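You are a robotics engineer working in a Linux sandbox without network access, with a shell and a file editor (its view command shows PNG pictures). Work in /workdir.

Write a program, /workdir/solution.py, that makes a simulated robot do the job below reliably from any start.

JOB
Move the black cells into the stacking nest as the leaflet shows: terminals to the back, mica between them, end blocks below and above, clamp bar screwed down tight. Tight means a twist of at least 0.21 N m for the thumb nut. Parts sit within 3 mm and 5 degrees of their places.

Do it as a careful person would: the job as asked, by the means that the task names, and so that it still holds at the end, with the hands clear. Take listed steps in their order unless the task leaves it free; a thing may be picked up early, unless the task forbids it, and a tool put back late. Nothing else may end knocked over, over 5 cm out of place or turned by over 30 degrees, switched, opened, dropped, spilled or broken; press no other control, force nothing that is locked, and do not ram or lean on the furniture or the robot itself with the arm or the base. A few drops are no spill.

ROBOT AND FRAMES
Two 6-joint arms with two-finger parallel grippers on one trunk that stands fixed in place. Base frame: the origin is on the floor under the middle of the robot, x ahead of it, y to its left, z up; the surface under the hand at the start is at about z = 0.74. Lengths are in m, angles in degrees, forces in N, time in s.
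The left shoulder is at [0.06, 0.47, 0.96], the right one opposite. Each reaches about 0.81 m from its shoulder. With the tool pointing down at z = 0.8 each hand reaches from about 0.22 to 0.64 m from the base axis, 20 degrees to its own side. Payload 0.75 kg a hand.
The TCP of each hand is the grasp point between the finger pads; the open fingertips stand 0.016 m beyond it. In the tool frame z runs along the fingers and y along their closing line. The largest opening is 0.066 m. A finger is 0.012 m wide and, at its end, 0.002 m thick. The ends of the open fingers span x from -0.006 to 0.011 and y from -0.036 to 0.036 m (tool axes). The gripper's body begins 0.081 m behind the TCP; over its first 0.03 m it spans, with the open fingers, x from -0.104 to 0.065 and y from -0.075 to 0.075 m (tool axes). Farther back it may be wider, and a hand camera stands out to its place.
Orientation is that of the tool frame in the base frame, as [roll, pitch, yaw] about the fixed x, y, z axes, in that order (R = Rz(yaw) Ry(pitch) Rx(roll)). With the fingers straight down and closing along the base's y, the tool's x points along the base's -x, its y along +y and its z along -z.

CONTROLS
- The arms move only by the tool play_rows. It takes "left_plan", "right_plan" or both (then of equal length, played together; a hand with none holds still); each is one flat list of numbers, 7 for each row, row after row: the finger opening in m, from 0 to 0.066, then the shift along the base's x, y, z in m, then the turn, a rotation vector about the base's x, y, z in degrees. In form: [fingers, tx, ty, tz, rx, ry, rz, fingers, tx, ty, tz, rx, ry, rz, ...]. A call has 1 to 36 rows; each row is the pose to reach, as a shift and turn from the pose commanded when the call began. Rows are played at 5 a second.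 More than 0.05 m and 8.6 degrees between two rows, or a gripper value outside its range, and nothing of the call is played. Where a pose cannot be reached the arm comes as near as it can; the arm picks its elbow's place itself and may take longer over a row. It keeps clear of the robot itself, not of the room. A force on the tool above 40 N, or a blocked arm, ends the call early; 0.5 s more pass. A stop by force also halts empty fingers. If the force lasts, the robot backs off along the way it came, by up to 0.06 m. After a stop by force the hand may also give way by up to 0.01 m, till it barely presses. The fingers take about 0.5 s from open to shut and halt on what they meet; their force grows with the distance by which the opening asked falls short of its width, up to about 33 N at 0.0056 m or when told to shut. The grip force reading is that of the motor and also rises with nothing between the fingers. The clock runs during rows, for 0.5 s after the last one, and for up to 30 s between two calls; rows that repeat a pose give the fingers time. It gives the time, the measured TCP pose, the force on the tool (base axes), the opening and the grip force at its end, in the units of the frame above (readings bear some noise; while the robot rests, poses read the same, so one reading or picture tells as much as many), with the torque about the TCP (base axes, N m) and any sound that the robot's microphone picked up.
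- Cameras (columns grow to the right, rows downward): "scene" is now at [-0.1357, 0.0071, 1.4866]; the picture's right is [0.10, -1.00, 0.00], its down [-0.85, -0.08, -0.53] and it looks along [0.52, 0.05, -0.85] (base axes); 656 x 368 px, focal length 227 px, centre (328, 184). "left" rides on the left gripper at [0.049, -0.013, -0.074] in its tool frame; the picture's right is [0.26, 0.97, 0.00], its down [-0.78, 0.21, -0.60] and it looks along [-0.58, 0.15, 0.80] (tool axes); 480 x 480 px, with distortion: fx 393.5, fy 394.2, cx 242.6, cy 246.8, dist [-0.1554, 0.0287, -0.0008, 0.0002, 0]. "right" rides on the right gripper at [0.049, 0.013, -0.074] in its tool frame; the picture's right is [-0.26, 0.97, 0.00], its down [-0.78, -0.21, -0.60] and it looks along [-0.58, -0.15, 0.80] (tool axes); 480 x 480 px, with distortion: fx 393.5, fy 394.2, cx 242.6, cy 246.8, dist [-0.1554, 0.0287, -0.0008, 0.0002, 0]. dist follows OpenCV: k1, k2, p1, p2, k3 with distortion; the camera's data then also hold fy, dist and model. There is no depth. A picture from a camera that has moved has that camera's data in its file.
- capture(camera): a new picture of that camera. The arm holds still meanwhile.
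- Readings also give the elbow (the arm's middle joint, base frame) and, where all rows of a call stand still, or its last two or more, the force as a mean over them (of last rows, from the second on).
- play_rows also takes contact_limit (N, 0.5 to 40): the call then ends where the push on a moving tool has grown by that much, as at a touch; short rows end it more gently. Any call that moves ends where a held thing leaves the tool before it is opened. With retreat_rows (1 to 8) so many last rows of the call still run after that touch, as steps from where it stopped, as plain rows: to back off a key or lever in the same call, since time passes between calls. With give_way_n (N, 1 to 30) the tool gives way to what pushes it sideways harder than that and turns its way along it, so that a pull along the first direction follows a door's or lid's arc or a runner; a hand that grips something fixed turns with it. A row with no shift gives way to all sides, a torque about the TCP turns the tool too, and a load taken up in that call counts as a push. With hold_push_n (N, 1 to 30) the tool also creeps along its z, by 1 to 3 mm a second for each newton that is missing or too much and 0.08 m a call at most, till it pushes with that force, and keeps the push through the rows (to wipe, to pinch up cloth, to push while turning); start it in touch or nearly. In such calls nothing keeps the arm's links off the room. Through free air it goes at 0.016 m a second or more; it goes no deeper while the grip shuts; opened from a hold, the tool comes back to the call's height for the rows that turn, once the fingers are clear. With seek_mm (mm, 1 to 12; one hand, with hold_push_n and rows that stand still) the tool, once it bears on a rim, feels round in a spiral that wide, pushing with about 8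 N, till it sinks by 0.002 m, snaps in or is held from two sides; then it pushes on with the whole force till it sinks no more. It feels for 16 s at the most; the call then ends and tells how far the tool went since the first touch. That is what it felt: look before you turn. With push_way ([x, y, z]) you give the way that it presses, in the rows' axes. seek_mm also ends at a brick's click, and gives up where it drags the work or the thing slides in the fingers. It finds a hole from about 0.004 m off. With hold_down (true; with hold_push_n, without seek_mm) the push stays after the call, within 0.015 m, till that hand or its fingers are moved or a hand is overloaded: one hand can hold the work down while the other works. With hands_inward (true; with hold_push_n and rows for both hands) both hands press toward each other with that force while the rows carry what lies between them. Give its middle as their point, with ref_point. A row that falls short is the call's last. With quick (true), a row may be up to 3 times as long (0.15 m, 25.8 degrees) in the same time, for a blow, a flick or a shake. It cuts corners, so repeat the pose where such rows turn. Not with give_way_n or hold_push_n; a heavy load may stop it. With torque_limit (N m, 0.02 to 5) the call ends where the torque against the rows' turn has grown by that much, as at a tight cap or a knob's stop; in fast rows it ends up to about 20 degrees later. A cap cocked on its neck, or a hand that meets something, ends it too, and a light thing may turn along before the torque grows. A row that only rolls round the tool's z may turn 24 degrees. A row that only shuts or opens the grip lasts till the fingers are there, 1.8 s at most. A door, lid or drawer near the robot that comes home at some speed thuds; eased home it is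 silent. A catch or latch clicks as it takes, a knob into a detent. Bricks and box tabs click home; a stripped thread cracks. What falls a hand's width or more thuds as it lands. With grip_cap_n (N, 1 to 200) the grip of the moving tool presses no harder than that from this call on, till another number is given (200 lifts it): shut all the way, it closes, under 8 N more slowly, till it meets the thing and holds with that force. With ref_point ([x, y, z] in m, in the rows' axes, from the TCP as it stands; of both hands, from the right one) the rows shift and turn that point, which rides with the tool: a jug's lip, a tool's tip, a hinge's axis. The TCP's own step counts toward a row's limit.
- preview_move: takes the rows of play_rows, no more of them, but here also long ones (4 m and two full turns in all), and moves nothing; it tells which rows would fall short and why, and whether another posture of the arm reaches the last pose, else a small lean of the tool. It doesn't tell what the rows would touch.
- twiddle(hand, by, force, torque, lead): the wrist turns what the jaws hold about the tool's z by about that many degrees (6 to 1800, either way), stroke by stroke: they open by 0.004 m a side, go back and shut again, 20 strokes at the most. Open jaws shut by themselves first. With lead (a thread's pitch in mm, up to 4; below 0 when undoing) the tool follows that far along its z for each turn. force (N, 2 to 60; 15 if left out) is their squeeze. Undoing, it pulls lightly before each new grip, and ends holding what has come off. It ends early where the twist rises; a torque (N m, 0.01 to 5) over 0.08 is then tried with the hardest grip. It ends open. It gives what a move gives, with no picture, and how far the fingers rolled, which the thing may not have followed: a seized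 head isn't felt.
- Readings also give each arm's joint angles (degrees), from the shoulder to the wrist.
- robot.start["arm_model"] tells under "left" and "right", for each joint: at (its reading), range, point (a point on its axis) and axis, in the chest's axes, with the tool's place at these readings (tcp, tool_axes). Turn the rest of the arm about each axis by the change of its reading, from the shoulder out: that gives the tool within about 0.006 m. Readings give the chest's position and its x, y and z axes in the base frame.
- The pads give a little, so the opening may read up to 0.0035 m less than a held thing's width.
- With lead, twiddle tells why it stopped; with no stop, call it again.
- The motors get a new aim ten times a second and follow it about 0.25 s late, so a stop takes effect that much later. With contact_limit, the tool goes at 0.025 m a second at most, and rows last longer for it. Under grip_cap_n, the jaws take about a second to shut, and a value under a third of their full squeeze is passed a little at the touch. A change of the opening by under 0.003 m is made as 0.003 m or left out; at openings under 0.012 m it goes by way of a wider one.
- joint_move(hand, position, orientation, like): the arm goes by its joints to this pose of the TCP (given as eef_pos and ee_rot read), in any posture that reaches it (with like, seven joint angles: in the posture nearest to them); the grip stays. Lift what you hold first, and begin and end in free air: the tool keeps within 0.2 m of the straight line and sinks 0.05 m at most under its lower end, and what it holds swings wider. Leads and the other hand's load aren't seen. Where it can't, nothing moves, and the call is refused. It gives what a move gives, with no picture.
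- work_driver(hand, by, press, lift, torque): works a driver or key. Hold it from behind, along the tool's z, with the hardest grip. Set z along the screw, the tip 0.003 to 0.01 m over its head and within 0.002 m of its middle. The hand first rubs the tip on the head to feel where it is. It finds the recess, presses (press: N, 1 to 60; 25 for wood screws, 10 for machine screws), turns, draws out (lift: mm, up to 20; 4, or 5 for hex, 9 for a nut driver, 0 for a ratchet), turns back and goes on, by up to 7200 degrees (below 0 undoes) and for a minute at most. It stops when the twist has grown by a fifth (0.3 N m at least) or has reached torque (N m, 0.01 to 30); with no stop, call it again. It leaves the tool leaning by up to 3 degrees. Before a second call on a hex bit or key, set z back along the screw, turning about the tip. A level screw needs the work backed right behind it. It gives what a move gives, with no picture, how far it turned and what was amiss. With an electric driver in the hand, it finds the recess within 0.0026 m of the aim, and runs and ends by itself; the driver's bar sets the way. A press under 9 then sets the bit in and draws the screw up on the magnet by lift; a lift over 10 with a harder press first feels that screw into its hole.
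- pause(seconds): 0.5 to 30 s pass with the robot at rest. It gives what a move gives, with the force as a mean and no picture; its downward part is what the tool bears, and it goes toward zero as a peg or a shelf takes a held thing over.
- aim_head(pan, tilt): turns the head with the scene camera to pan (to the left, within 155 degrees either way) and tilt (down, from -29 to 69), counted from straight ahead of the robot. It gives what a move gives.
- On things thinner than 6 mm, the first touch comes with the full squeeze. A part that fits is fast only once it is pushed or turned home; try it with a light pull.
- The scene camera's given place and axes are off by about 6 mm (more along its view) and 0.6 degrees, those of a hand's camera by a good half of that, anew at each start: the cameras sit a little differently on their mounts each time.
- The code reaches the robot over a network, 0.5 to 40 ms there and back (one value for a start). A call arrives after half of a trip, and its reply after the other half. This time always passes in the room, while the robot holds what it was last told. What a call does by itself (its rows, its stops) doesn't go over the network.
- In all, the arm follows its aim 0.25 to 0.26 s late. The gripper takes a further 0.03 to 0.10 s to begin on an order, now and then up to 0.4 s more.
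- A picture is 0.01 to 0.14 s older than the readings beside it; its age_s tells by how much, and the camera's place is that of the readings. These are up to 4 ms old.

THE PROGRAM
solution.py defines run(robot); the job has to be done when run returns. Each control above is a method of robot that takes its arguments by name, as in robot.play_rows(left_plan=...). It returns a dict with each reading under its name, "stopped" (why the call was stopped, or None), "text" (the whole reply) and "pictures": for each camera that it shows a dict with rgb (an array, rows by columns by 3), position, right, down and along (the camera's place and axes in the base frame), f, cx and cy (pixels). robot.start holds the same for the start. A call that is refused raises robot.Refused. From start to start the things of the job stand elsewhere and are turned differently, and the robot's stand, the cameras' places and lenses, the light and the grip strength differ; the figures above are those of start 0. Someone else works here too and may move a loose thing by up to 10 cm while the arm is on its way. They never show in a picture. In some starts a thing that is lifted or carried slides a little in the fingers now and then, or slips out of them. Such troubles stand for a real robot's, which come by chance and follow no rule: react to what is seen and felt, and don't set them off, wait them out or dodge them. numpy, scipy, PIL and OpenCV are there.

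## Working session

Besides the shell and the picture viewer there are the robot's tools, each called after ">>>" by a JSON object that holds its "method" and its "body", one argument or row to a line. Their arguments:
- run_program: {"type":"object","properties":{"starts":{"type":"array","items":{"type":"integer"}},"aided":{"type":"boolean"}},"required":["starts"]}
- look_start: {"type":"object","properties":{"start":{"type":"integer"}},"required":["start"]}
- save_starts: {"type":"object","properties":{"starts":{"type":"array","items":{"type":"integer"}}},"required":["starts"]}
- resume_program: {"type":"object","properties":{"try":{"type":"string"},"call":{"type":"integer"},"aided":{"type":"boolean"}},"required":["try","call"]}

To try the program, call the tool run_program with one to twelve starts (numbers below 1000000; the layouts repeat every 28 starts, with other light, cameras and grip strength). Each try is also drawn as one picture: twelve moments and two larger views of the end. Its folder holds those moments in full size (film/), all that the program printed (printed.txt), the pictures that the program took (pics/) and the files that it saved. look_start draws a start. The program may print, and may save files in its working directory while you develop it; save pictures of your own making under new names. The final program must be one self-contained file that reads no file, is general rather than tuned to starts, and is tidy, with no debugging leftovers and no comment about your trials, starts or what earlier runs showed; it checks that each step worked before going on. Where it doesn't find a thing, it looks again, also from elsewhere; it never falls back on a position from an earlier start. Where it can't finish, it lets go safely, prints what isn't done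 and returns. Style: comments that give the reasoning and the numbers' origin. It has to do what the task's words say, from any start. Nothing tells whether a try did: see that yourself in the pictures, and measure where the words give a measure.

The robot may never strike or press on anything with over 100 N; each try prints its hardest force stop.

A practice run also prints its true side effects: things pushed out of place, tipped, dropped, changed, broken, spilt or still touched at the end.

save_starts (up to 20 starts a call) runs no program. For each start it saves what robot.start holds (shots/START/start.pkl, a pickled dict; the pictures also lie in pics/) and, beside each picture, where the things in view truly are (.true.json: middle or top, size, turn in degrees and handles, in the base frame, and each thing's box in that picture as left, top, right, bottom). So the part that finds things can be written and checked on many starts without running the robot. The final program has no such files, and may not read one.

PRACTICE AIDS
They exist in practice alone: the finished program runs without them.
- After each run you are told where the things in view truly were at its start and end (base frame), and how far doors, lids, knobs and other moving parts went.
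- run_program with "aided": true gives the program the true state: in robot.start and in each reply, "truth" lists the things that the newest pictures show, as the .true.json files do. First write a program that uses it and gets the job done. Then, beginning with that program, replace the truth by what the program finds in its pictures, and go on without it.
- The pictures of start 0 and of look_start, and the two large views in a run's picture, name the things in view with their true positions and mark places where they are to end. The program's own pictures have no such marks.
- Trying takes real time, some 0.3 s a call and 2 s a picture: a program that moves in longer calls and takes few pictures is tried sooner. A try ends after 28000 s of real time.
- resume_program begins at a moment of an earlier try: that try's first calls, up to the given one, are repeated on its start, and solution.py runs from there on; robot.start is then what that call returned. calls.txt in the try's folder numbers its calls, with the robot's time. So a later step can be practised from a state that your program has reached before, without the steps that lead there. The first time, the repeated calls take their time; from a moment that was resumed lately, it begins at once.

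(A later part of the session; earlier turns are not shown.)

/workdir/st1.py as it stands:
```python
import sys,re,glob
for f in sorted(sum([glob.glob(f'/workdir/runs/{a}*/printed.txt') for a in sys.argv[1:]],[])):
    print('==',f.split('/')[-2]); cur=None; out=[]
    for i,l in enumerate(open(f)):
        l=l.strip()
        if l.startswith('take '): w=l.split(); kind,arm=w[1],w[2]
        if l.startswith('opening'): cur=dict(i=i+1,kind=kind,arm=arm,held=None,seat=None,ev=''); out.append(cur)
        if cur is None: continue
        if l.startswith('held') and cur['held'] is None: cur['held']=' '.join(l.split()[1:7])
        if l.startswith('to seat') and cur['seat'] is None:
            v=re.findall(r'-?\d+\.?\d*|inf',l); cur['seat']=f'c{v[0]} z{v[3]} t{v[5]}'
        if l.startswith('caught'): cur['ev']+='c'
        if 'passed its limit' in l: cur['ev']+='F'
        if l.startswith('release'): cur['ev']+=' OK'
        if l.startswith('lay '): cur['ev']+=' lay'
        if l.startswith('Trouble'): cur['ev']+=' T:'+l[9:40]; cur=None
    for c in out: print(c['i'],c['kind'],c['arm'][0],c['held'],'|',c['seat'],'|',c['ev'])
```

```bash
cd /workdir && wc -l src/*.py debug.py && ls runs | tail -12 && python3 st1.py 022_start29 2>&1 | cut -c1-220 | head -80
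```

```text
   79 src/a_head.py
  329 src/b_vision.py
   60 src/c_shapes.py
  143 src/d_reach.py
  159 src/e_arm.py
  197 src/f_bench.py
  197 src/g_find.py
  189 src/g_plan.py
  167 src/h_handle.py
   80 src/i_screw.py
  124 src/j_job.py
   75 debug.py
 1799 total
018_start0
019_start26
020_start26
021_start26
022_start28
022_start29
022_start38
022_start40
022_start43
022_start45
022_start51
022_start54
== 022_start29
83 block r lean35.0 tilt0.2 yaw176.8 x0.1 al43.1 d-2.8 | cinf z28.0 t0.0 |  lay
99 block r lean14.8 tilt-3.6 yaw178.3 x-0.8 al39.7 d-5.5 | cinf z28.0 t0.0 |  lay
126 block l None | None |  T:the fingers didn't get the bloc
217 block r lean18.0 tilt-0.9 yaw-1.8 x0.1 al-43.0 d-5.9 | cinf z28.0 t0.0 |  lay
237 block r lean31.0 tilt-0.5 yaw-4.0 x-0.1 al-42.9 d-4.5 | cinf z28.0 t0.0 |  lay
253 block r lean28.8 tilt2.9 yaw-3.4 x-0.5 al-30.2 d-5.6 | cinf z28.0 t0.0 |  lay
275 block r lean16.7 tilt-0.2 yaw-2.2 x0.0 al-46.7 d-6.3 | cinf z28.0 t0.0 |  lay T:the block didn't get to its sea
388 block r lean17.5 tilt-1.5 yaw-2.0 x0.1 al-42.5 d-5.9 | cinf z28.0 t0.0 |  lay
408 block r lean19.3 tilt-3.0 yaw-3.2 x0.2 al-40.2 d-3.4 | cinf z28.0 t0.0 |  lay
424 block r lean17.7 tilt-0.5 yaw-1.8 x0.0 al-44.8 d-5.6 | cinf z28.0 t0.0 |  lay
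442 block r lean29.1 tilt-2.1 yaw-3.4 x1.0 al-43.9 d-9.5 | cinf z28.0 t0.0 |  lay T:the block didn't get to its sea
542 block r lean30.6 tilt-0.8 yaw176.1 x0.1 al42.8 d-6.1 | cinf z28.0 t0.0 |  lay
558 block r lean27.7 tilt-1.0 yaw-3.1 x0.0 al-40.8 d-4.3 | cinf z28.0 t0.0 |  lay
576 block r lean30.5 tilt-1.6 yaw-3.7 x0.8 al-44.6 d-8.3 | cinf z28.0 t0.0 |  lay
596 block r lean30.3 tilt-0.8 yaw-4.0 x-0.1 al-41.6 d-3.6 | cinf z28.0 t0.0 |  lay T:the block didn't get to its sea
696 block r lean29.3 tilt-1.3 yaw-3.6 x-0.0 al-42.6 d-3.1 | cinf z28.0 t0.0 |  lay
714 block r lean30.3 tilt-1.6 yaw-3.3 x1.0 al-43.2 d-9.2 | cinf z28.0 t0.0 |  lay
732 block r lean30.6 tilt-1.9 yaw-3.6 x1.0 al-43.7 d-9.3 | cinf z28.0 t0.0 |  lay
750 block r lean28.9 tilt-1.0 yaw-3.6 x-0.0 al-42.5 d-4.0 | cinf z28.0 t0.0 |  lay T:the block didn't get to its sea
850 block r lean29.6 tilt-1.8 yaw-3.3 x0.9 al-42.4 d-8.7 | cinf z28.0 t0.0 |  lay
868 block r lean30.1 tilt-0.7 yaw-3.9 x-0.1 al-42.3 d-4.3 | cinf z28.0 t0.0 |  lay
886 block r lean29.0 tilt-0.4 yaw-3.3 x-0.1 al-41.1 d-4.4 | cinf z28.0 t0.0 |  lay
904 block r lean29.1 tilt-0.8 yaw-3.7 x-0.0 al-42.4 d-4.2 | cinf z28.0 t0.0 |  lay T:the block didn't get to its sea
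1118 block r lean19.1 tilt-2.6 yaw-1.9 x0.2 al-43.3 d-4.9 | cinf z28.0 t0.0 |  lay
1138 block r lean29.9 tilt-0.7 yaw-3.9 x-0.1 al-42.6 d-3.7 | cinf z28.0 t0.0 |  lay
1154 block r lean30.1 tilt-0.8 yaw-3.9 x-0.0 al-42.8 d-3.9 | cinf z28.0 t0.0 |  lay
1170 block r lean31.3 tilt-0.5 yaw-4.2 x-0.1 al-42.3 d-4.3 | cinf z28.0 t0.0 |  lay T:the block didn't get to its sea
1275 block r lean29.6 tilt-0.9 yaw-3.6 x-0.0 al-44.0 d-3.6 | cinf z28.0 t0.0 |  lay
1291 block r lean31.8 tilt-0.6 yaw-4.2 x-0.1 al-42.1 d-4.6 | cinf z28.0 t0.0 |  lay
1307 block r lean29.9 tilt-2.0 yaw-3.5 x0.8 al-44.1 d-8.2 | cinf z28.0 t0.0 |  lay
1323 block r lean29.5 tilt-0.7 yaw-3.7 x-0.1 al-40.8 d-3.4 | cinf z28.0 t0.0 |  lay T:the block didn't get to its sea
1425 block r lean17.5 tilt-0.3 yaw-1.9 x0.0 al-45.3 d-5.9 | cinf z28.0 t0.0 |  lay
1443 block r lean19.0 tilt-2.9 yaw-2.0 x0.2 al-41.9 d-5.0 | cinf z28.0 t0.0 |  lay
1461 block r lean30.1 tilt-1.8 yaw-3.4 x0.9 al-44.4 d-8.7 | cinf z28.0 t0.0 |  lay
1482 block r lean27.0 tilt-1.4 yaw-3.0 x0.1 al-39.4 d-4.3 | cinf z28.0 t0.0 |  lay T:the block didn't get to its sea
```

```bash
cd /workdir && cat src/a_head.py src/d_reach.py src/e_arm.py
```

```text
"""Stack six cells with mica and end blocks in the stacking nest and clamp them."""
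import itertools

import cv2
import numpy as np
from scipy.linalg import block_diag
from scipy.ndimage import maximum_filter
from scipy.optimize import linprog
from scipy.spatial import ConvexHull
from scipy.spatial.transform import Rotation

# ---------------------------------------------------------------------------
# Poses are 4 x 4 matrices. Lengths are in m, angles in degrees.
# ---------------------------------------------------------------------------
MM = 0.001


def pose(p=(0, 0, 0), R=None):
    T = np.eye(4)
    T[:3, 3] = p
    if R is not None:
        T[:3, :3] = R
    return T


def shift(x=0.0, y=0.0, z=0.0):
    return pose((x, y, z))


def turn(axis, degrees):
    c, s = np.cos(np.radians(degrees)), np.sin(np.radians(degrees))
    i, j = {"x": (1, 2), "y": (2, 0), "z": (0, 1)}[axis]
    T = np.eye(4)
    T[i, i], T[i, j], T[j, i], T[j, j] = c, -s, s, c
    return T


def inv(T):
    return pose(-T[:3, :3].T @ T[:3, 3], T[:3, :3].T)


def apply(T, points):
    return np.asarray(points, float) @ T[:3, :3].T + T[:3, 3]


def nudged(T, step):
    """T shifted by step[:3] and turned about its own origin by step[3:] (rad, outer axes)."""
    return pose(T[:3, 3] + step[:3], cv2.Rodrigues(np.array(step[3:], float))[0] @ T[:3, :3])


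def between(A, B):
    """The step for which nudged(A, step) is B."""
    return np.r_[B[:3, 3] - A[:3, 3], Rotation.from_matrix(B[:3, :3] @ A[:3, :3].T).as_rotvec()]


def about(point, T):
    """The motion T, made about a point in place of the origin."""
    return pose(point) @ T @ pose(-np.asarray(point))


def heading(T):
    return np.degrees(np.arctan2(T[1, 0], T[0, 0]))


def upright(T):
    return pose(T[:3, 3]) @ turn("z", heading(T))


def wrap(degrees, period=360.0):
    return (degrees + period / 2) % period - period / 2


def spread(mm, degrees):
    """Standard deviations of a pose, as a step."""
    return np.r_[np.broadcast_to(mm, 3) * MM, np.radians(np.broadcast_to(degrees, 3))]


def raised(T, height):
    return shift(z=height) @ T


# ---------------------------------------------------------------------------
# Reach and room. An arm's six angles are: swing of the shoulder, slope of the
# upper arm from the vertical, bend of the elbow, and the wrist's roll, pitch and
# roll. Lengths and ranges are those of robot.start["arm_model"].
# ---------------------------------------------------------------------------
UPPER_ARM, FOREARM, HAND = 0.3059, 0.3, 0.1997
LOWEST = np.array([-150, -60, 11, -172, 15, -172])      # the controller straightens the elbow to 10 degrees only
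HIGHEST = np.array([150, 81.2, 150, 172, 123, 172])
SPARE = np.array([5, 1, 4, 5, 5, 5])                    # what a plan leaves of each range for corrections


def turns(axis, degrees):
    """Rotation matrices about one axis for an array of angles."""
    return Rotation.from_rotvec(np.radians(np.reshape(degrees, (-1, 1))) * np.eye(3)["xyz".index(axis)]).as_matrix()


def poses(p, R):
    T = np.tile(np.eye(4), (len(R), 1, 1))
    T[:, :3, :3], T[:, :3, 3] = R, p
    return T


def forward(shoulder, q):
    """For rows of angles: poses of the tool, of the link before its roll, and of the forearm at the wrist."""
    q = np.atleast_2d(q)
    swing = turns("z", q[:, 0])
    fore = swing @ turns("y", q[:, 1] + q[:, 2])
    wrist = shoulder + UPPER_ARM * (swing @ turns("y", q[:, 1]))[:, :, 2] + FOREARM * fore[:, :, 2]
    fore = fore @ turns("z", q[:, 3])
    link = fore @ turns("y", q[:, 4])
    tcp = wrist + HAND * link[:, :, 2]
    return poses(tcp, link @ turns("z", q[:, 5])), poses(tcp, link), poses(wrist, fore)


def backward(shoulder, T, straightest=0.0):
    """Rows of angles for tool poses, elbow up. Where the elbow would be straighter than asked, the tool falls short."""
    T = np.reshape(T, (-1, 4, 4))
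    w = T[:, :3, 3] - HAND * T[:, :3, 2] - shoulder
    bend = np.arccos(np.clip(((w ** 2).sum(1) - UPPER_ARM ** 2 - FOREARM ** 2) / (2 * UPPER_ARM * FOREARM), -1, 1))
    bend = np.maximum(bend, np.radians(straightest))
    slope = (np.arctan2(np.hypot(w[:, 0], w[:, 1]), w[:, 2])
             - np.arctan2(FOREARM * np.sin(bend), UPPER_ARM + FOREARM * np.cos(bend)))
    q = np.degrees([np.arctan2(w[:, 1], w[:, 0]), slope, bend])
    M = (turns("z", q[0]) @ turns("y", q[1] + q[2])).transpose(0, 2, 1) @ T[:, :3, :3]
    wrist = [np.arctan2(M[:, 1, 2], M[:, 0, 2]), np.arccos(np.clip(M[:, 2, 2], -1, 1)), np.arctan2(M[:, 2, 1], -M[:, 2, 0])]
    return np.vstack([q, np.degrees(wrist)]).T


class Boxes:
    """Boxes for the check of room: their poses and half sizes."""

    def __init__(self, T=(), half=()):
        self.T, self.half = np.reshape(T, (-1, 4, 4)), np.reshape(half, (-1, 3))

    @classmethod
    def of(cls, *ranges):
        """From ranges of x, y and z in mm."""
        ranges = np.array(ranges, float) * MM
        return cls([pose(r.mean(1)) for r in ranges], abs(ranges[:, :, 1] - ranges[:, :, 0]) / 2)

    def at(self, T):
        return Boxes(T @ self.T, self.half)

    def __add__(self, other):
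        return Boxes(np.concatenate([self.T, other.T]), np.concatenate([self.half, other.half]))

    def widened(self, margin):
        return Boxes(self.T, self.half + (margin, margin, 0))

    def top(self, points):
        """The height of the highest box over or under each point."""
        top = np.full(points.shape[:-1], -1.0)
        for T, half in zip(self.T, self.half):
            local, up = (points - T[:3, 3]) @ T[:3, :3], T[2, :3] + 1e-9
            ends = (np.sign(up) * half - local) / up, (-np.sign(up) * half - local) / up
            leave, enter = ends[0].min(-1), ends[1].max(-1)
            top = np.where(enter < leave, np.maximum(top, points[..., 2] + leave), top)
        return top


def gaps(T, moving, fixed, far=0.03):
    """The least distance, up to far, between boxes carried to each pose T and fixed ones; below 0 they overlap."""
    A = (np.reshape(T, (-1, 1, 4, 4)) @ moving.T)
    least = np.full(len(A), far)
    if not len(fixed.T):
        return least
    span_a = (abs(A[..., :3, :3]) @ moving.half[:, :, None])[..., 0]
    span_b = (abs(fixed.T[:, :3, :3]) @ fixed.half[:, :, None])[..., 0]
    near = np.ones(A.shape[:2] + (len(fixed.T),), bool)
    for k in range(3):
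        near &= abs(A[:, :, None, k, 3] - fixed.T[:, k, 3]) < span_a[:, :, None, k] + span_b[:, k] + far
    n, i, j = np.nonzero(near)
    # Two boxes are apart along one of 15 axes: their own, and those across an edge of each.
    back = A[n, i, :3, :3].transpose(0, 2, 1)
    R, t = back @ fixed.T[j, :3, :3], back @ (fixed.T[j, :3, 3:] - A[n, i, :3, 3:])
    theirs = R.transpose(0, 2, 1)
    across = np.cross(np.eye(3)[:, None], theirs[:, None]).reshape(-1, 9, 3)
    axes = np.concatenate([np.broadcast_to(np.eye(3), R.shape), theirs, across], 1)
    apart = (abs(axes @ t) - abs(axes) @ moving.half[i, :, None] - abs(axes @ R) @ fixed.half[j, :, None])[..., 0]
    length = np.linalg.norm(axes, axis=2)
    np.minimum.at(least, n, np.where(length > 1e-3, apart / (length + 1e-9), -1).max(1, initial=-1))
    return least


def finger_boxes(opening):
    """The fingers in the tool's frame, without their last 6 mm: those are meant to come close to things."""
    half = opening / 2 / MM
    steps = (((-4, 11), (1, 6), (0, 10)), ((-9, 14), (2, 12), (-12, 0)), ((-16, 18), (3, 20), (-27, -12)),
             ((-25, 25), (5, 26), (-50, -27)), ((-19, 19), (5, 26), (-72, -50)))
    return Boxes.of(*((x, (s * (half + y[0]), s * (half + y[1])), z) for x, y, z in steps for s in (-1, 1)))


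def body_boxes(side):
    """The rest of the hand in its tool frame, as the other hand's camera measured it."""
    body = Boxes.of(((-19, 19), (-75, 75), (-97, -72)), ((-37, 14), (-15, 15), (-135, -72)),
                    ((19, 50), (-side * 20, -side * 6), (-90, -78)))
    housing = Boxes.of(((-24, 45), (-23, 23), (-13, 13))).at(shift(-85 * MM, 0, -113 * MM) @ turn("y", 25))
    camera = Boxes.of(((-8, 8), (-side * 26, -side * 3), (-8, 8))).at(shift(54 * MM, 0, -80 * MM) @ turn("y", -36))
    return body + housing + camera


def fixture_boxes():
    """The bench and what stands fixed on it."""
    ranges = [((-600, 600), (-900, 900), (-50, 0)), ((-69, 69), (-121, 123), (0, 9)),
              ((-152, 129), (123, 462), (0, 9)), ((-55, 55), (-117, 117), (0, 22))]
    for sx, sy in itertools.product((-1, 1), repeat=2):
        ranges += [((sx * 27, sx * 38.5), (sy * 63.4, sy * 80), (22, 151)), ((sx * 16.4, sx * 27), (sy * 74.7, sy * 80), (22, 151)),
                   ((sx * 38, sx * 52), (sy * 69, sy * 74), (22, 70))]
    for y in (-97, 97):
        ranges += [((-8, 8), (y - 8.5, y + 8.5), (22, 145)), ((-4, 4), (y - 4, y + 4), (145, 171))]
    ranges += [((-119, 105), (y + s * inner, y + s * 80), (0, top))
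               for y in (207, 380) for s in (-1, 1) for inner, top in ((53, 16), (76, 20))]
    ranges += [((-170, 145), (y - 4.5, y + 4.5), (0, 10)) for y in RAILS]
    return Boxes.of(*ranges)


FIXTURE_BOXES = fixture_boxes()
LINK_BOXES = Boxes.of(((-34, 13), (-15, 15), (-168, -132)), ((-34, 2), (-25, 25), (-168, -132)),
                      ((-20, 13), (-25, 25), (-215, -168)))
FOREARM_BOXES = Boxes.of(((-19, 19), (-24, 24), (-300, 15)))
TIP = np.array([4, 0, 15.7]) * MM       # between the fingers' ends, in the tool's frame


# ---------------------------------------------------------------------------
# An arm: where it truly is, and how to bring it somewhere in spite of friction.
# ---------------------------------------------------------------------------
class Trouble(Exception):
    """A step didn't work out."""


class Arm:
    # The true angles (degrees) and the shoulder's place (m) differ from the readings by a part
    # that lasts through a start and one that changes with posture and load: their spreads.
    LASTING = np.r_[1.0, 1.5, 2.0, 3.0, 3.0, 4.0, 12 * MM, 12 * MM, 8 * MM]
    CHANGING = np.r_[0.15, 0.3, 0.4, 0.7, 0.7, 0.7, np.full(3, 1 * MM)]
    STILL = np.array([0.04, 0.12, 0.2, 0.15, 0.2, 0.15])    # a joint this near to its goal is left alone

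    def __init__(self, robot, name):
        self.robot, self.name = robot, name
        self.side = 1 if name == "left" else -1
        self.shoulder = np.array([0.06, 0.47 * self.side, 0.96])
        self.error = np.zeros(18)
        self.doubt = np.diag(np.r_[self.LASTING, self.CHANGING] ** 2)
        # Friction and weight keep each joint off its aim: in row 0 when it has turned backward,
        # in row 1 when forward. These are learnt: slowly for all postures, quickly for the present one.
        self.usual_lag = np.array([[0.15, 0.45, 0.75, 0.15, 0.15, 0.2], [-0.15, 0.1, 0.0, -0.2, -0.2, -0.1]])
        self.local_lag = np.zeros((2, 6))
        self.note(robot.start)
        self.anchor(np.full(6, -1))
        self.q_looked = self.q
        self.asked = self.opening
        self.told_mount = inv(self.read) @ Picture(robot.start["pictures"][name]).T
        self.mount = self.told_mount
        self.held, self.parked = None, False

    def note(self, reply):
        self.reply = reply
        self.read = pose(reply[self.name + "_eef_pos"],
                         Rotation.from_euler("xyz", reply[self.name + "_ee_rot"], degrees=True).as_matrix())
        self.q = backward(self.shoulder, self.read)[0]
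        self.opening = reply[self.name + "_opening"]
        self.borne = reply[self.name + "_contact_force"][2]     # how hard something holds the tool up

    def links(self, q, error=None):
        error = self.error[:9] + self.error[9:] if error is None else error
        return forward(self.shoulder + error[6:], q + error[:6])

    @property
    def tool(self):
        """The tool's true pose, as well as it is known."""
        return self.links(self.q)[0][0]

    def angles(self, T, straightest=0.0):
        """The readings at which the tool truly is at these poses."""
        error = self.error[:9] + self.error[9:]
        return backward(self.shoulder + error[6:], T, straightest) - error[:6]

    def expect(self):
        """The covariance of the tool's true pose before a new picture, and its slopes by the errors."""
        kept = 0.985 * np.exp(-np.linalg.norm(self.q - self.q_looked) / 100)
        keep = np.r_[np.ones(9), np.full(9, kept)]
        self.error, self.q_looked = self.error * keep, self.q
        self.doubt = self.doubt * np.outer(keep, keep) + np.diag(np.r_[np.zeros(9), (1 - kept ** 2) * self.CHANGING ** 2])
        error, here = self.error[:9] + self.error[9:], self.tool
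        slopes = np.array([between(here, self.links(self.q, error + 1e-3 * d)[0][0]) / 1e-3 for d in np.eye(9)]).T
        slopes = np.c_[slopes, slopes]
        return slopes @ self.doubt @ slopes.T, slopes

    def learn(self, view, slopes):
        """Correct the errors by the tool's pose as a picture gave it (a Kalman step)."""
        gain = self.doubt @ slopes.T @ np.linalg.inv(view.doubt)
        for _ in range(2):
            self.error = self.error + gain @ between(self.tool, view.tool)
        self.doubt = self.doubt - gain @ (view.doubt - view.doubt_left) @ gain.T

    def lengths(self, path, mm, degrees):
        """How many rows of that length the steps between rows of angles take."""
        tools = forward(self.shoulder, path)[0]
        steps = np.array([between(a, b) for a, b in zip(tools, tools[1:])]) / spread(mm, degrees)
        return np.linalg.norm(steps.reshape(-1, 2, 3), axis=2).max(1)

    def play(self, aims, opening, **options):
        """Play rows of aimed angles, split where they are near the robot's limits. Returns why it stopped, or None."""
        path = np.vstack([self.aim, aims])
        aims = np.vstack([np.linspace(a, b, int(length) + 2)[1:] for a, b, length in zip(path, aims, self.lengths(path, 45, 8))])
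        for some in np.array_split(aims, (len(aims) - 1) // 36 + 1):
            start = forward(self.shoulder, self.aim)[0][0]
            rows = [np.r_[np.clip(opening, 0, 0.066), between(start, T) / spread(1000, 1)] for T in forward(self.shoulder, some)[0]]
            self.note(self.robot.play_rows(**{self.name + "_plan": np.ravel(rows).tolist()}, **options))
            self.aim, self.asked, self.parked = some[-1], opening, False
            if self.reply["stopped"]:
                return self.reply["stopped"]
        return None

    def lag(self, q, way):
        """Each joint's lag at these angles, after turning backward (0), forward (1) or in an unknown way (-1)."""
        tool = forward(self.shoulder, q * (0, 1, 1, 1, 1, 1))[0][0]
        load = np.sin(np.radians(q[1])) + 0.62 * np.sin(np.radians(q[1] + q[2])) + 0.2 * tool[0, 2]
        lags = self.usual_lag + self.local_lag
        lags[:, 1] += np.array([1.25, 0.3]) * load      # the shoulder's friction grows with the arm's leverage
        return np.where(way < 0, lags.mean(0), lags[way, np.arange(6)])

    def follow(self, path, opening=None, pace=1.0, free=True, **options):
        """Go through these rows of angles, easing in and out. free: nothing is expected to hold the tool back."""
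        path = np.vstack([self.q, np.clip(path, LOWEST, HIGHEST)])
        done = np.r_[0, np.cumsum(self.lengths(path, 25 * pace, 7 * pace) + 1e-6)]
        count = int(np.ceil(done[-1] + min(2, done[-1])))
        speed = np.minimum(np.minimum(np.arange(count) + 1, count - np.arange(count)), 3)
        goals = np.array([np.interp(np.cumsum(speed) / speed.sum() * done[-1], done, joint) for joint in path.T]).T
        self.local_lag *= np.exp(-(abs(np.diff(path, axis=0)).sum(0) / 5) ** 2)
        aims, aim, at, way = [], self.aim, self.q, np.full(6, -1)
        for goal in goals:
            moves = (abs(goal - at) > self.STILL) | ((way >= 0) & ((goal > at) == way))
            way = np.where(moves, goal > at, way)
            aim, at = np.where(moves, goal - self.lag(goal, way), aim), np.where(moves, goal, at)
            aims.append(aim)
        aims = np.maximum(aims + aims[-1:], LOWEST - 1)
        stopped = self.play(aims, self.asked if opening is None else opening, **options)
        LOG.append(dict(arm=self.name, goal=goals[-1], aim=self.aim, q=self.q, way=way, start=path[0], free=free, stopped=stopped, t=self.reply['t'], held=self.held and self.held.kind, force=self.reply[self.name+'_contact_force']))  # DEV
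        if stopped:
            say('STOP', force(self))  # DEV
            self.anchor(way)
        elif free or self.borne < 6:
            moved = np.flatnonzero(way >= 0)
            surprise = np.clip(self.q - self.aim - self.lag(self.q, way), -1, 1)[moved]
            self.usual_lag[way[moved], moved] += 0.2 * surprise * free
            self.local_lag[way[moved], moved] += 0.5 * surprise
        return stopped

    def anchor(self, way):
        """At the start and after a stop the robot's aim isn't known; a move by joints to the very spot sets it."""
        self.aim = np.clip(self.q - self.lag(self.q, way), LOWEST, HIGHEST)
        T = forward(self.shoulder, self.aim)[0][0]
        try:
            self.note(self.robot.joint_move(hand=self.name, position=T[:3, 3].tolist(), like=self.reply[self.name + "_joint angles"],
                                            orientation=Rotation.from_matrix(T[:3, :3]).as_euler("xyz", degrees=True).tolist()))
        except self.robot.Refused:      # then the aim is about where the arm stopped
            self.aim = self.q

    def line(self, goal, start=None, straightest=0.0):
        """Rows of angles along the straight way to a true pose."""
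        start = self.tool if start is None else start
        step = between(start, goal)
        count = int(np.abs(step / spread(8, 3)).max()) + 1
        return self.angles([nudged(start, step * (i + 1) / count) for i in range(count)], straightest)

    def move(self, goal, **options):
        return self.follow(self.line(goal), **options)

    def settle(self, goal, within, **options):
        """Move, up to three times, until the tool is within these bounds of a true pose. Returns why it stopped, or None."""
        for _ in range(3):
            stopped = (abs(between(self.tool, goal)) > within).any() and self.move(goal, **options)
            if stopped:
                return stopped
        return None

    def fingers(self, opening, rows=2):
        if self.play(np.array([self.aim] * rows), opening):
            self.anchor(np.full(6, -1))
```

```bash
cd /workdir && cat src/f_bench.py src/g_plan.py
```

```text
# ---------------------------------------------------------------------------
# The bench with what is known to lie on it.
# ---------------------------------------------------------------------------
ROUGHLY = spread([6, 6, 1.5], [2, 2, 5])                # how well a part's pose is known from afar


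class Part:
    def __init__(self, kind, T, sd):
        self.kind, self.size = kind, SIZE[kind]
        self.T, self.sd = T, sd         # in the base frame; while it is held, in the tool's
        self.placed = self.tight = False
        self.taken_at = None            # the tool's pose when it gripped the part
        self.seen, self.share = 0, 0.0  # how it showed in the last picture, see Thing

    @property
    def boxes(self):
        if self.kind == "nut":          # four strips make an octagon
            return Boxes([turn("z", yaw) for yaw in (0, 45, 90, 135)], [self.size * (0.5, 0.2, 0.5)] * 4)
        return Boxes(np.eye(4), self.size / 2)


class Bench:
    def __init__(self, robot):
        self.robot = robot
        self.arms = [Arm(robot, "left"), Arm(robot, "right")]
        self.T, self.parts, self.backdrop = None, [], Boxes()

    def lying(self):
        return [part for part in self.parts if all(part is not arm.held for arm in self.arms)]

    def loose(self, kind=None):
        return [part for part in self.parts if not part.placed and kind in (None, part.kind)]

    def obstacles(self, *without, fixed=True):
        return sum((part.boxes.at(part.T) for part in self.lying() if part not in without),
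                   (FIXTURE_BOXES + self.backdrop).at(self.T) if fixed and self.T is not None else Boxes())

    def resting(self, part, T):
        """The pose in which the part would lie at T's place and heading: its middle as low as what is under it allows."""
        T = upright(T)
        grid = np.array([(x, y, 0) for x in np.linspace(-0.5, 0.5, 14) for y in np.linspace(-0.47, 0.47, 25)]) * part.size
        if part.kind == "nut":          # it stands on its boss
            T[2, 3] = np.median(self.obstacles(part).top(apply(T, grid / 2))) + part.size[2] / 2
            return T
        under = self.obstacles(part).top(apply(T, grid))
        # The underside is the plane over all these points that is lowest in the middle.
        z, a, b = linprog([1, 0, 0], -np.c_[np.ones(len(grid)), grid[:, :2]], -under, bounds=(None, None)).x
        T[2, 3] = z + part.size[2] / 2 * np.sqrt(1 + a * a + b * b)
        return T @ turn("y", -np.degrees(np.arctan(a))) @ turn("x", np.degrees(np.arctan(b)))

    def room(self, arm, q, obstacles, opening, far=0.03):
        """The least distance of the arm from the obstacles, for rows of angles."""
        tool, link, forearm = arm.links(q)
        return np.min([gaps(tool, finger_boxes(opening), obstacles, far) + 3 * MM,      # their boxes are ample
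                       gaps(tool, body_boxes(arm.side), obstacles, far), gaps(link, LINK_BOXES, obstacles, far),
                       gaps(forearm, FOREARM_BOXES, obstacles, far)], 0)

    def ways_to_lie(self, part, T):
        """The poses in which the part may rest about there: near an edge it may have tipped or not."""
        ways = []
        for x, y in ((0, 0), (7, 0), (-7, 0), (0, 7), (0, -7)):
            way = self.resting(part, shift(x * MM, y * MM) @ T)
            way[:2, 3] = T[:2, 3]
            if all(abs(between(way, other) / spread(3, 3)).max() > 1 for other in ways):
                ways.append(way)
        return ways + [way @ turn("z", 180) for way in ways if part.kind == "cell"]

    def match(self, view, n, guesses, reach, spares=()):
        """Fit the view's thing n from each guess of a pose and spread, and keep the best; spares serve where none fits well."""
        best, most = view.things[n], -np.inf
        for k, (T, sd) in enumerate([*guesses, *spares]):
            if k >= len(guesses) and best.share > 0.72:
                break
            view.things[n] = thing = Thing(best.solids, T, sd, best.rides)
            view.search(reach, (-6, -3, 0, 3, 6), thing)
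            view.fit(thing)
            merit = view.merit(thing)
            say('     guess', k, thing.matched, thing.seen, merit, u(between(guesses[0][0], thing.T))) if VERBOSE else 0  # DEV
            if merit > most + (3 + 0.05 * best.seen) * (1 if k < len(guesses) else 2.5):    # earlier guesses are likelier
                best, most = thing, merit
        view.things[n] = best

    def guesses(self, arm, part, unsure):
        """Likely poses of a part with their spreads, and less likely ones."""
        loosely = spread(5, 6)
        if part is not arm.held:
            likely = [(T, ROUGHLY) for T in self.ways_to_lie(part, part.T)] if unsure else [(part.T, part.sd)]
            return likely, [(part.T, spread(8, 10))]
        # The pads turn a part square and push it to the middle. It slips most easily by turning about the closing line.
        across = part.T[:3, 0] * np.sign(part.T[1, 0])
        square = about(TIP, pose(R=Rotation.align_vectors([(0, 1, 0)], [across])[0].as_matrix())) @ part.T
        square[1, 3] = 0
        likely = [(square, part.sd), (part.T, part.sd)] if unsure else [(part.T, part.sd)]
        slipped = [about(TIP, turn("y", angle)) @ square for angle in (0, 8, -8, 18, -18, 30, -30, 45, -45, 65, -65)]
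        slipped[3:3] = [square @ shift(y=y * MM) for y in (12, -12)]
        return likely, [(T, loosely) for T in slipped]

    def look(self, arm, focus=None, unsure=False, calibrate=False):
        """Take a picture with the arm's camera and correct the poses of the tool and of the parts in view.

        The part in focus is searched for more widely; unsure: it may also lie in another way than was thought."""
        debug_before(self, arm, focus, unsure, calibrate)  # DEV
        picture = Picture(self.robot.capture(camera=arm.name)["pictures"][arm.name])
        arm.read = picture.T @ inv(arm.told_mount)
        arm.q = backward(arm.shoulder, arm.read)[0]
        doubt, slopes = arm.expect()
        parts = self.lying() + [arm.held] * (arm.held is not None)
        fingers = Thing(finger_solids(arm.opening), np.eye(4), spread(3, 0.2) if calibrate else None, True)
        view = View(picture, [Thing(SOLIDS[part.kind], part.T, part.sd, part is arm.held) for part in parts]
                    + [fingers, Thing(BENCH + FIXTURE, self.T)], arm.tool, arm.mount, doubt)
        if np.degrees(np.sqrt(doubt.diagonal()[3:].max())) > 1.5:
            view.search(70, (-8, -4, 0, 4, 8), width=5)
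        view.search(21, (-2, 0, 2))
        if calibrate:
            view.search(33, thing=fingers)
        if focus:
            likely, spares = self.guesses(arm, focus, unsure)
            self.match(view, parts.index(focus), likely, 45 if unsure else 24, spares)
        view.fit()
        if calibrate:                   # the fingers are where the tool is: what differs is the camera's place
            view.mount, view.tool, fingers.T = inv(fingers.T) @ arm.mount, view.tool @ fingers.T, np.eye(4)
            arm.mount = view.mount
        arm.learn(view, slopes)
        for part, thing in zip(parts, view.things):
            part.seen, part.share = thing.seen, thing.share
            near = np.linalg.norm(view.relative(thing)[:3, 3]) < 0.42      # from farther off a fit is no better than ROUGHLY
            if thing.share > (0.45 if part is focus else 0.6) and (near or part is focus):
                part.T, part.sd = thing.T, np.maximum(thing.sd_left, spread(1, 0.7))
        debug_view(self, arm, view, focus and view.things[parts.index(focus)])  # DEV
        return view

    def travel(self, arm, goal, opening=None):
        """Go to a true pose: straight up as far as needed, across by the joints, straight down."""
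        obstacles, start = self.obstacles(), arm.tool
        wide = max(arm.opening, opening or 0)

        def room(q):
            held = gaps(arm.links(q)[0], arm.held.boxes.at(arm.held.T), obstacles) if arm.held else 1.0
            return np.minimum(self.room(arm, q, obstacles, wide), held)

        ends = room(np.vstack([arm.q, arm.angles(goal)]))
        for height in min(start[2, 3], goal[2, 3]) + np.arange(0, 0.36, 0.02):
            a, b = (raised(T, max(0, height - T[2, 3])) for T in (start, goal))
            up = arm.line(a, start, 14)
            down = np.vstack([arm.line(b, goal, 14)[::-1], arm.angles(goal)])
            count = int(abs(down[0] - up[-1]).max() / 1.5) + 2
            across = np.linspace(up[-1], down[0], count)
            # Near its ends the way may be as tight as the ends are; farther off it needs 20 mm.
            tcp = arm.links(across)[0][:, :3, 3]
            need = np.minimum(20 * MM, np.minimum(ends[0] + 0.5 * np.linalg.norm(tcp - start[:3, 3], axis=1),
                                                  ends[1] + 0.5 * np.linalg.norm(tcp - goal[:3, 3], axis=1)))
            if ((room(across) >= need - MM).all() and room(up).min() >= min(ends[0], 4 * MM) - 2 * MM
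                    and room(down).min() >= min(ends[1], 4 * MM) - 2 * MM):
                stopped = arm.follow(np.vstack([up, across, down]), opening)
                if stopped:
                    raise Trouble(f"the {arm.name} arm was stopped on its way: {stopped}")
                return
        raise Trouble(f"no free way for the {arm.name} arm")

    def rise(self, arm, height):
        """Go up, and a little aside where that gives more room: a hand that rubs on a guide jams if it is pulled straight up."""
        obstacles, best = self.obstacles(), (-np.inf, None)
        for x, y in itertools.product((0, -5 * MM, 5 * MM), repeat=2):
            aside = shift(x, y, min(height, 20 * MM)) @ arm.tool
            path = np.vstack([arm.line(aside), arm.line(raised(aside, max(height - 20 * MM, 0)), aside)])
            room = np.minimum(self.room(arm, path, obstacles, arm.opening), 9 * MM)
            if arm.held:
                room = np.minimum(room, gaps(arm.links(path)[0], arm.held.boxes.at(arm.held.T), obstacles) + 8 * MM)
            best = max(best, (room.mean() - 0.2 * np.hypot(x, y), path), key=lambda pair: pair[0])
        return arm.follow(best[1], pace=0.5, free=False)

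    def park(self, arm):
        """Fold the arm at its own side, out of the other's way and of the head camera's view."""
        if not arm.parked:
            self.travel(arm, arm.links(np.array([5 * arm.side, -5, 105, 0, 80, 0]))[0][0])
            arm.parked = True

    def go_and_see(self, arm, point, focus=None, calibrate=False):
        """Look at a point, clear of the fingers, from as upright a pose as the arm reaches. Returns the view, or None."""
        away = np.degrees(np.arctan2(*(point - arm.shoulder)[1::-1]))
        for lean, distance in itertools.product(range(-10, 56, 5), (0.32, 0.38)):
            R = (turn("z", away) @ turn("y", 180 - lean))[:3, :3]
            T = pose(point - R @ (arm.mount[:3, 3] + distance * np.array([-0.38, 0, 0.92])), R)
            q = arm.angles(T)
            if ((q > LOWEST + 20) & (q < HIGHEST - 10)).all() and self.room(arm, q, self.obstacles(), 0.066)[0] > 25 * MM:
                self.use(arm)
                self.travel(arm, T, 0.066)
                return self.look(arm, focus, focus is not None, calibrate)
        return None

    def use(self, arm):
        """Make way for this arm."""
        for other in self.arms:
            if other is not arm:
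                self.park(other)


# ---------------------------------------------------------------------------
# Planning: which arm takes which part how, and whether it has to lay it down on
# the way, for the other arm or for a better grip. Each choice has a cost; one
# more lift costs LIFT, and what can't be done costs infinitely much.
# ---------------------------------------------------------------------------
LIFT = 1.2
HOVER = 30 * MM                         # the hand comes straight down from this far above
TURNS = {"cell": [0], "mica": [0, 180], "block": [0, 180], "bar": [0, 180], "nut": range(0, 360, 15)}
LEANS = range(-57, 58, 3)
DEPTH = {"cell": -4 * MM, "block": -4 * MM, "mica": -4 * MM, "bar": -2 * MM, "nut": 0.0}   # of the finger ends


def jaws_for(kind):
    """The opening that passes a part's sides; a cell's terminals stand out by 4 mm."""
    return min(0.066, SIZE[kind][0] + 16 * MM)


def make_grips(kind, yaws, leans, alongs, tilts=(0,), skews=(0,), rises=(0,)):
    """Poses of the tool in a part's frame, and their costs.

    A lean about the closing line keeps the pads flat on the part's sides; tilt and skew don't."""
    yaw, lean, along, tilt, skew, rise = np.array(list(itertools.product(yaws, leans, alongs, tilts, skews, rises)), float).T
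    down = np.array([[0, 1, 0], [1, 0, 0], [0, 0, -1.0]])
    R = turns("z", skew) @ turns("y", tilt) @ turns("z", yaw) @ turns("x", -lean) @ down
    depth = DEPTH[kind] + rise * MM - SIZE[kind][0] / 2 * np.tan(np.radians(abs(tilt)))
    weight = 0.1 if kind == "mica" else 0.6             # a heavy part held off its middle may swing down
    cost = weight * (along / 50) ** 2 + 0.3 * (lean / 45) ** 2 + 0.3 * abs(tilt) + 0.15 * abs(skew) * (kind != "nut")
    return poses(np.c_[0 * along, along * MM, depth] - R @ TIP, R), cost


def grips_for(kind, awkward=False):
    if kind == "nut":
        if awkward:
            return make_grips(kind, (0, 180), LEANS, [0], (-8, -4, 0, 4, 8), range(0, 180, 4), (0, 3.5))
        return make_grips(kind, (0, 180), LEANS, [0], [0], range(0, 180, 6))
    if awkward:
        return make_grips(kind, (0, 180), range(-60, 61, 5), range(-60, 61, 15), range(-20, 21, 5), np.linspace(-27, 27, 9))
    return make_grips(kind, (0, 180), LEANS, range(-60, 61, 6))


def tip_corners(opening):
    return np.array([(x * MM, s * opening / 2, TIP[2], 1) for s in (-1, 1) for x in (-1, 4, 9)]).T


def strain(bench, arm, T, obstacles, opening):
    """The cost of tool poses: it rises as the elbow gets straight or the room gets tight."""
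    q = arm.angles(T)
    cost = np.full(len(q), np.inf)
    some = np.flatnonzero(((q > LOWEST + SPARE) & (q < HIGHEST - SPARE)).all(1))
    for chunk in np.array_split(some, len(some) // 1000 + 1):
        if len(chunk):
            room = bench.room(arm, q[chunk], obstacles, opening, far=10 * MM)
            short = np.maximum([(10 * MM - room) / (7 * MM), (32 - q[chunk, 2]) / 15, (q[chunk, 1] - 73) / 8], 0)
            cost[chunk] = np.where(room > 2.5 * MM, (short ** 2).sum(0), np.inf)
    return cost


def reach_for(bench, arm, part, T, grips):
    """The costs of holding a part that lies at T by these grips, and the tool's poses.

    Where the finger ends would meet what is under them, the tool stays that much higher."""
    tools, cost = T @ grips, np.full(len(grips), np.inf)
    some = np.flatnonzero(arm.angles(tools)[:, 2] > LOWEST[2])
    if not len(some):
        return cost, tools
    obstacles, opening = bench.obstacles(part), jaws_for(part.kind)
    ends = (tools[some] @ np.c_[tip_corners(opening + 3 * MM), tip_corners(part.size[0])])[:, :3].transpose(0, 2, 1)
    lift = np.maximum((obstacles.widened(3 * MM).top(ends) - ends[..., 2]).max(1), 0)
    tools[some, 2, 3] += lift
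    # How far the higher finger reaches down the part's side.
    heights = (inv(T) @ tools[some] @ tip_corners(part.size[0]))[:, 2].reshape(-1, 2, 3)
    bite = part.size[2] / 2 - (0.75 * heights.min(2) + 0.25 * heights.max(2)).max(1)
    some, bite = some[bite > 1.5 * MM], bite[bite > 1.5 * MM]
    enough = min(8 * MM, part.size[2] + 2 * MM)
    cost[some] = 3 * np.maximum(1 - bite / enough, 0) ** 2 + np.maximum(
        *(strain(bench, arm, raised(tools[some], h), obstacles, opening) for h in (0, HOVER)))
    return cost, tools


class Plan:
    """The ways by which a part gets to its seat, the pose in which it is to end."""

    def __init__(self, bench, kind, seat):
        self.bench, self.kind, self.seat = bench, kind, seat
        self.grips, self.effort = grips_for(kind)
        self.direct, self.spot_costs = {}, {}
        for arm in bench.arms:
            # A grip comes out some millimetres and degrees off, so its neighbours' costs count too.
            cost = self.to_seat(arm, self.grips)[0]
            worst = maximum_filter(cost.reshape(2, len(LEANS), -1), (1, 3, 3)).ravel()
            self.direct[arm] = 0.5 * cost + 0.5 * np.minimum(worst, cost + 2 * LIFT)

    def to_seat(self, arm, grips):
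        """For each grip: the cost of lowering the part to its seat, and its pose where it is let go.

        A slab may go down between the guides tilted a little, and fall the last bit, to save reach."""
        size, slab = SIZE[self.kind], self.kind in STACK
        obstacles, opening = self.bench.obstacles(*self.bench.loose()), size[0] + 10 * MM
        entry = self.bench.T[2, 3] + (GUIDE_TOP if slab else STUD_TOP) + size[2] / 2 + 10 * MM - self.seat[2, 3]
        best, releases = np.full(len(grips), np.inf), np.tile(self.seat, (len(grips), 1, 1))
        # Where the camera looks along the part, flatter than 30 degrees, the part hides the nest from it.
        blind = np.maximum((np.degrees(np.arccos(-(grips @ arm.mount)[:, 2, 2])) - 60) / 12, 0) ** 2
        for yaw, tilt in itertools.product(TURNS[self.kind], (0, -4, -8, -12) if slab else (0,)):
            T = self.seat @ turn("y", tilt) @ turn("z", yaw)
            awkward = blind + abs(tilt) * (0.08 + 8 * size[2])      # a thick part has little play left then
            lowest = np.full(len(grips), size[0] / 2 * np.sin(np.radians(abs(tilt))))
            if slab:                                    # the finger ends stay above the layer beneath, and between the guides
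                ends = inv(self.seat) @ T @ grips @ tip_corners(size[0])
                lowest = np.maximum(lowest, -size[2] / 2 - ends[:, 2].min(1))
                room = GUIDE_Y - abs(ends[:, 1]).max(1)
                awkward += np.where(room > 4 * MM, np.maximum((12 * MM - room) / (6 * MM), 0) ** 2, np.inf)
            some, worst = np.flatnonzero(best > awkward), np.zeros(len(grips))
            for height in np.r_[np.arange(entry, 45 * MM, -12 * MM), np.arange(min(entry, 40 * MM), -3 * MM, -4 * MM)]:
                if not len(some):
                    break
                at = np.tile(T, (len(some), 1, 1))
                at[:, 2, 3] += np.maximum(height, lowest[some] + MM)
                worst[some] = np.maximum(worst[some], strain(self.bench, arm, at @ grips[some], obstacles, opening))
                cost = worst[some] + awkward[some] + (max(height, 0) / (12 * MM)) ** 1.5
                better = (cost < best[some]) & (height < (41 * MM if slab else 4 * MM))
                best[some[better]], releases[some[better]] = cost[better], at[better]
                some = some[np.isfinite(cost)]
        return best, releases

    def spots(self, part):
        """Free places to lay the part down, and the costs from there on."""
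        if part not in self.spot_costs:
            places = [(-110, y, 0) for y in (-50, 0, 40)] + [(-185, y, 0) for y in range(-120, 301, 30)]
            if self.kind != "nut":
                places += [(x, y, 16) for x, y in POCKETS] + [(x, y, 10) for x in range(-140, 61, 40) for y in (-195, -210, -385)]
            places = [(self.bench.T @ shift(*np.array(place) * MM), None) for place in places]
            if self.kind in STACK:      # the clamp bar lies where both hands reach, and makes a good stand
                places += [(upright(bar.T) @ shift(0, y * MM, bar.size[2] / 2), bar) for y in (-80, -40, 0, 36)
                           for bar in self.bench.loose("bar") if bar.T[2, 2] > 0.999 and bar.T[2, 3] < BENCH_Z + 10 * MM]
            self.spot_costs[part] = []
            for T, stand in places:
                T = raised(T, part.size[2] / 2)
                if gaps(T, part.boxes, self.bench.obstacles(part, stand, fixed=False))[0] < (22 if self.kind == "nut" else 7) * MM:
                    continue
                for yaw in (0, 180) if self.kind == "cell" else (0,):
                    costs = [np.inf]
                    for arm, direct in self.direct.items():
                        some = np.flatnonzero(np.isfinite(direct))
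                        some = some[np.argsort(direct[some] + self.effort[some])[:300]]
                        if len(some):
                            there = reach_for(self.bench, arm, part, T @ turn("z", yaw), self.grips[some])[0]
                            costs.append((there + direct[some] + self.effort[some]).min())
                    if np.isfinite(min(costs)):
                        self.spot_costs[part] += [(LIFT + min(costs), T @ turn("z", yaw + t)) for t in TURNS[self.kind]]
            self.spot_costs[part].sort(key=lambda spot: spot[0])
        return self.spot_costs[part]

    def to_spot(self, arm, part, grips):
        """For each grip: the cost of the way through the best place to lay the part down, and the tool's pose there."""
        best, tools = np.full(len(grips), np.inf), np.tile(np.eye(4), (len(grips), 1, 1))
        for onward, T in self.spots(part):
            some = np.flatnonzero(best > onward + 0.3)
            if len(some):
                cost, there = reach_for(self.bench, arm, part, T, grips[some])
                better = cost + onward < best[some]
                best[some[better]], tools[some[better]] = cost[better] + onward, there[better]
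        return best, tools

    def choose(self, parts, arms, near=None):
        """The cheapest way to begin: (cost, part, arm, grip).

        Detours and awkward grips are only looked at where nothing cheaper is left. near: the tool's pose, if it is there already."""
        best = (np.inf, None, None, None)
        for least, awkward, detour in ((0, False, False), (LIFT + 0.3, False, True), (LIFT + 1.5, True, True)):
            for part, arm in itertools.product(parts, arms):
                if best[0] < least:
                    return best
                grips, effort = grips_for(self.kind, True) if awkward else (self.grips, self.effort)
                cost, tools = reach_for(self.bench, arm, part, part.T, grips)
                cost += effort
                if near is not None:
                    cost += 2 * np.linalg.norm(tools[:, :3, :3] - near[:3, :3], axis=(1, 2))
                if detour:
                    cost[np.argsort(cost)[200:]] = np.inf
                    some = np.flatnonzero(np.isfinite(cost))
                    if len(some):
                        cost[some] += np.minimum(self.to_spot(arm, part, grips[some])[0], self.to_seat(arm, grips[some])[0])
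                else:
                    cost += self.direct[arm]
                if cost.min() < best[0]:
                    best = (cost.min(), part, arm, grips[cost.argmin()])
        return best
```

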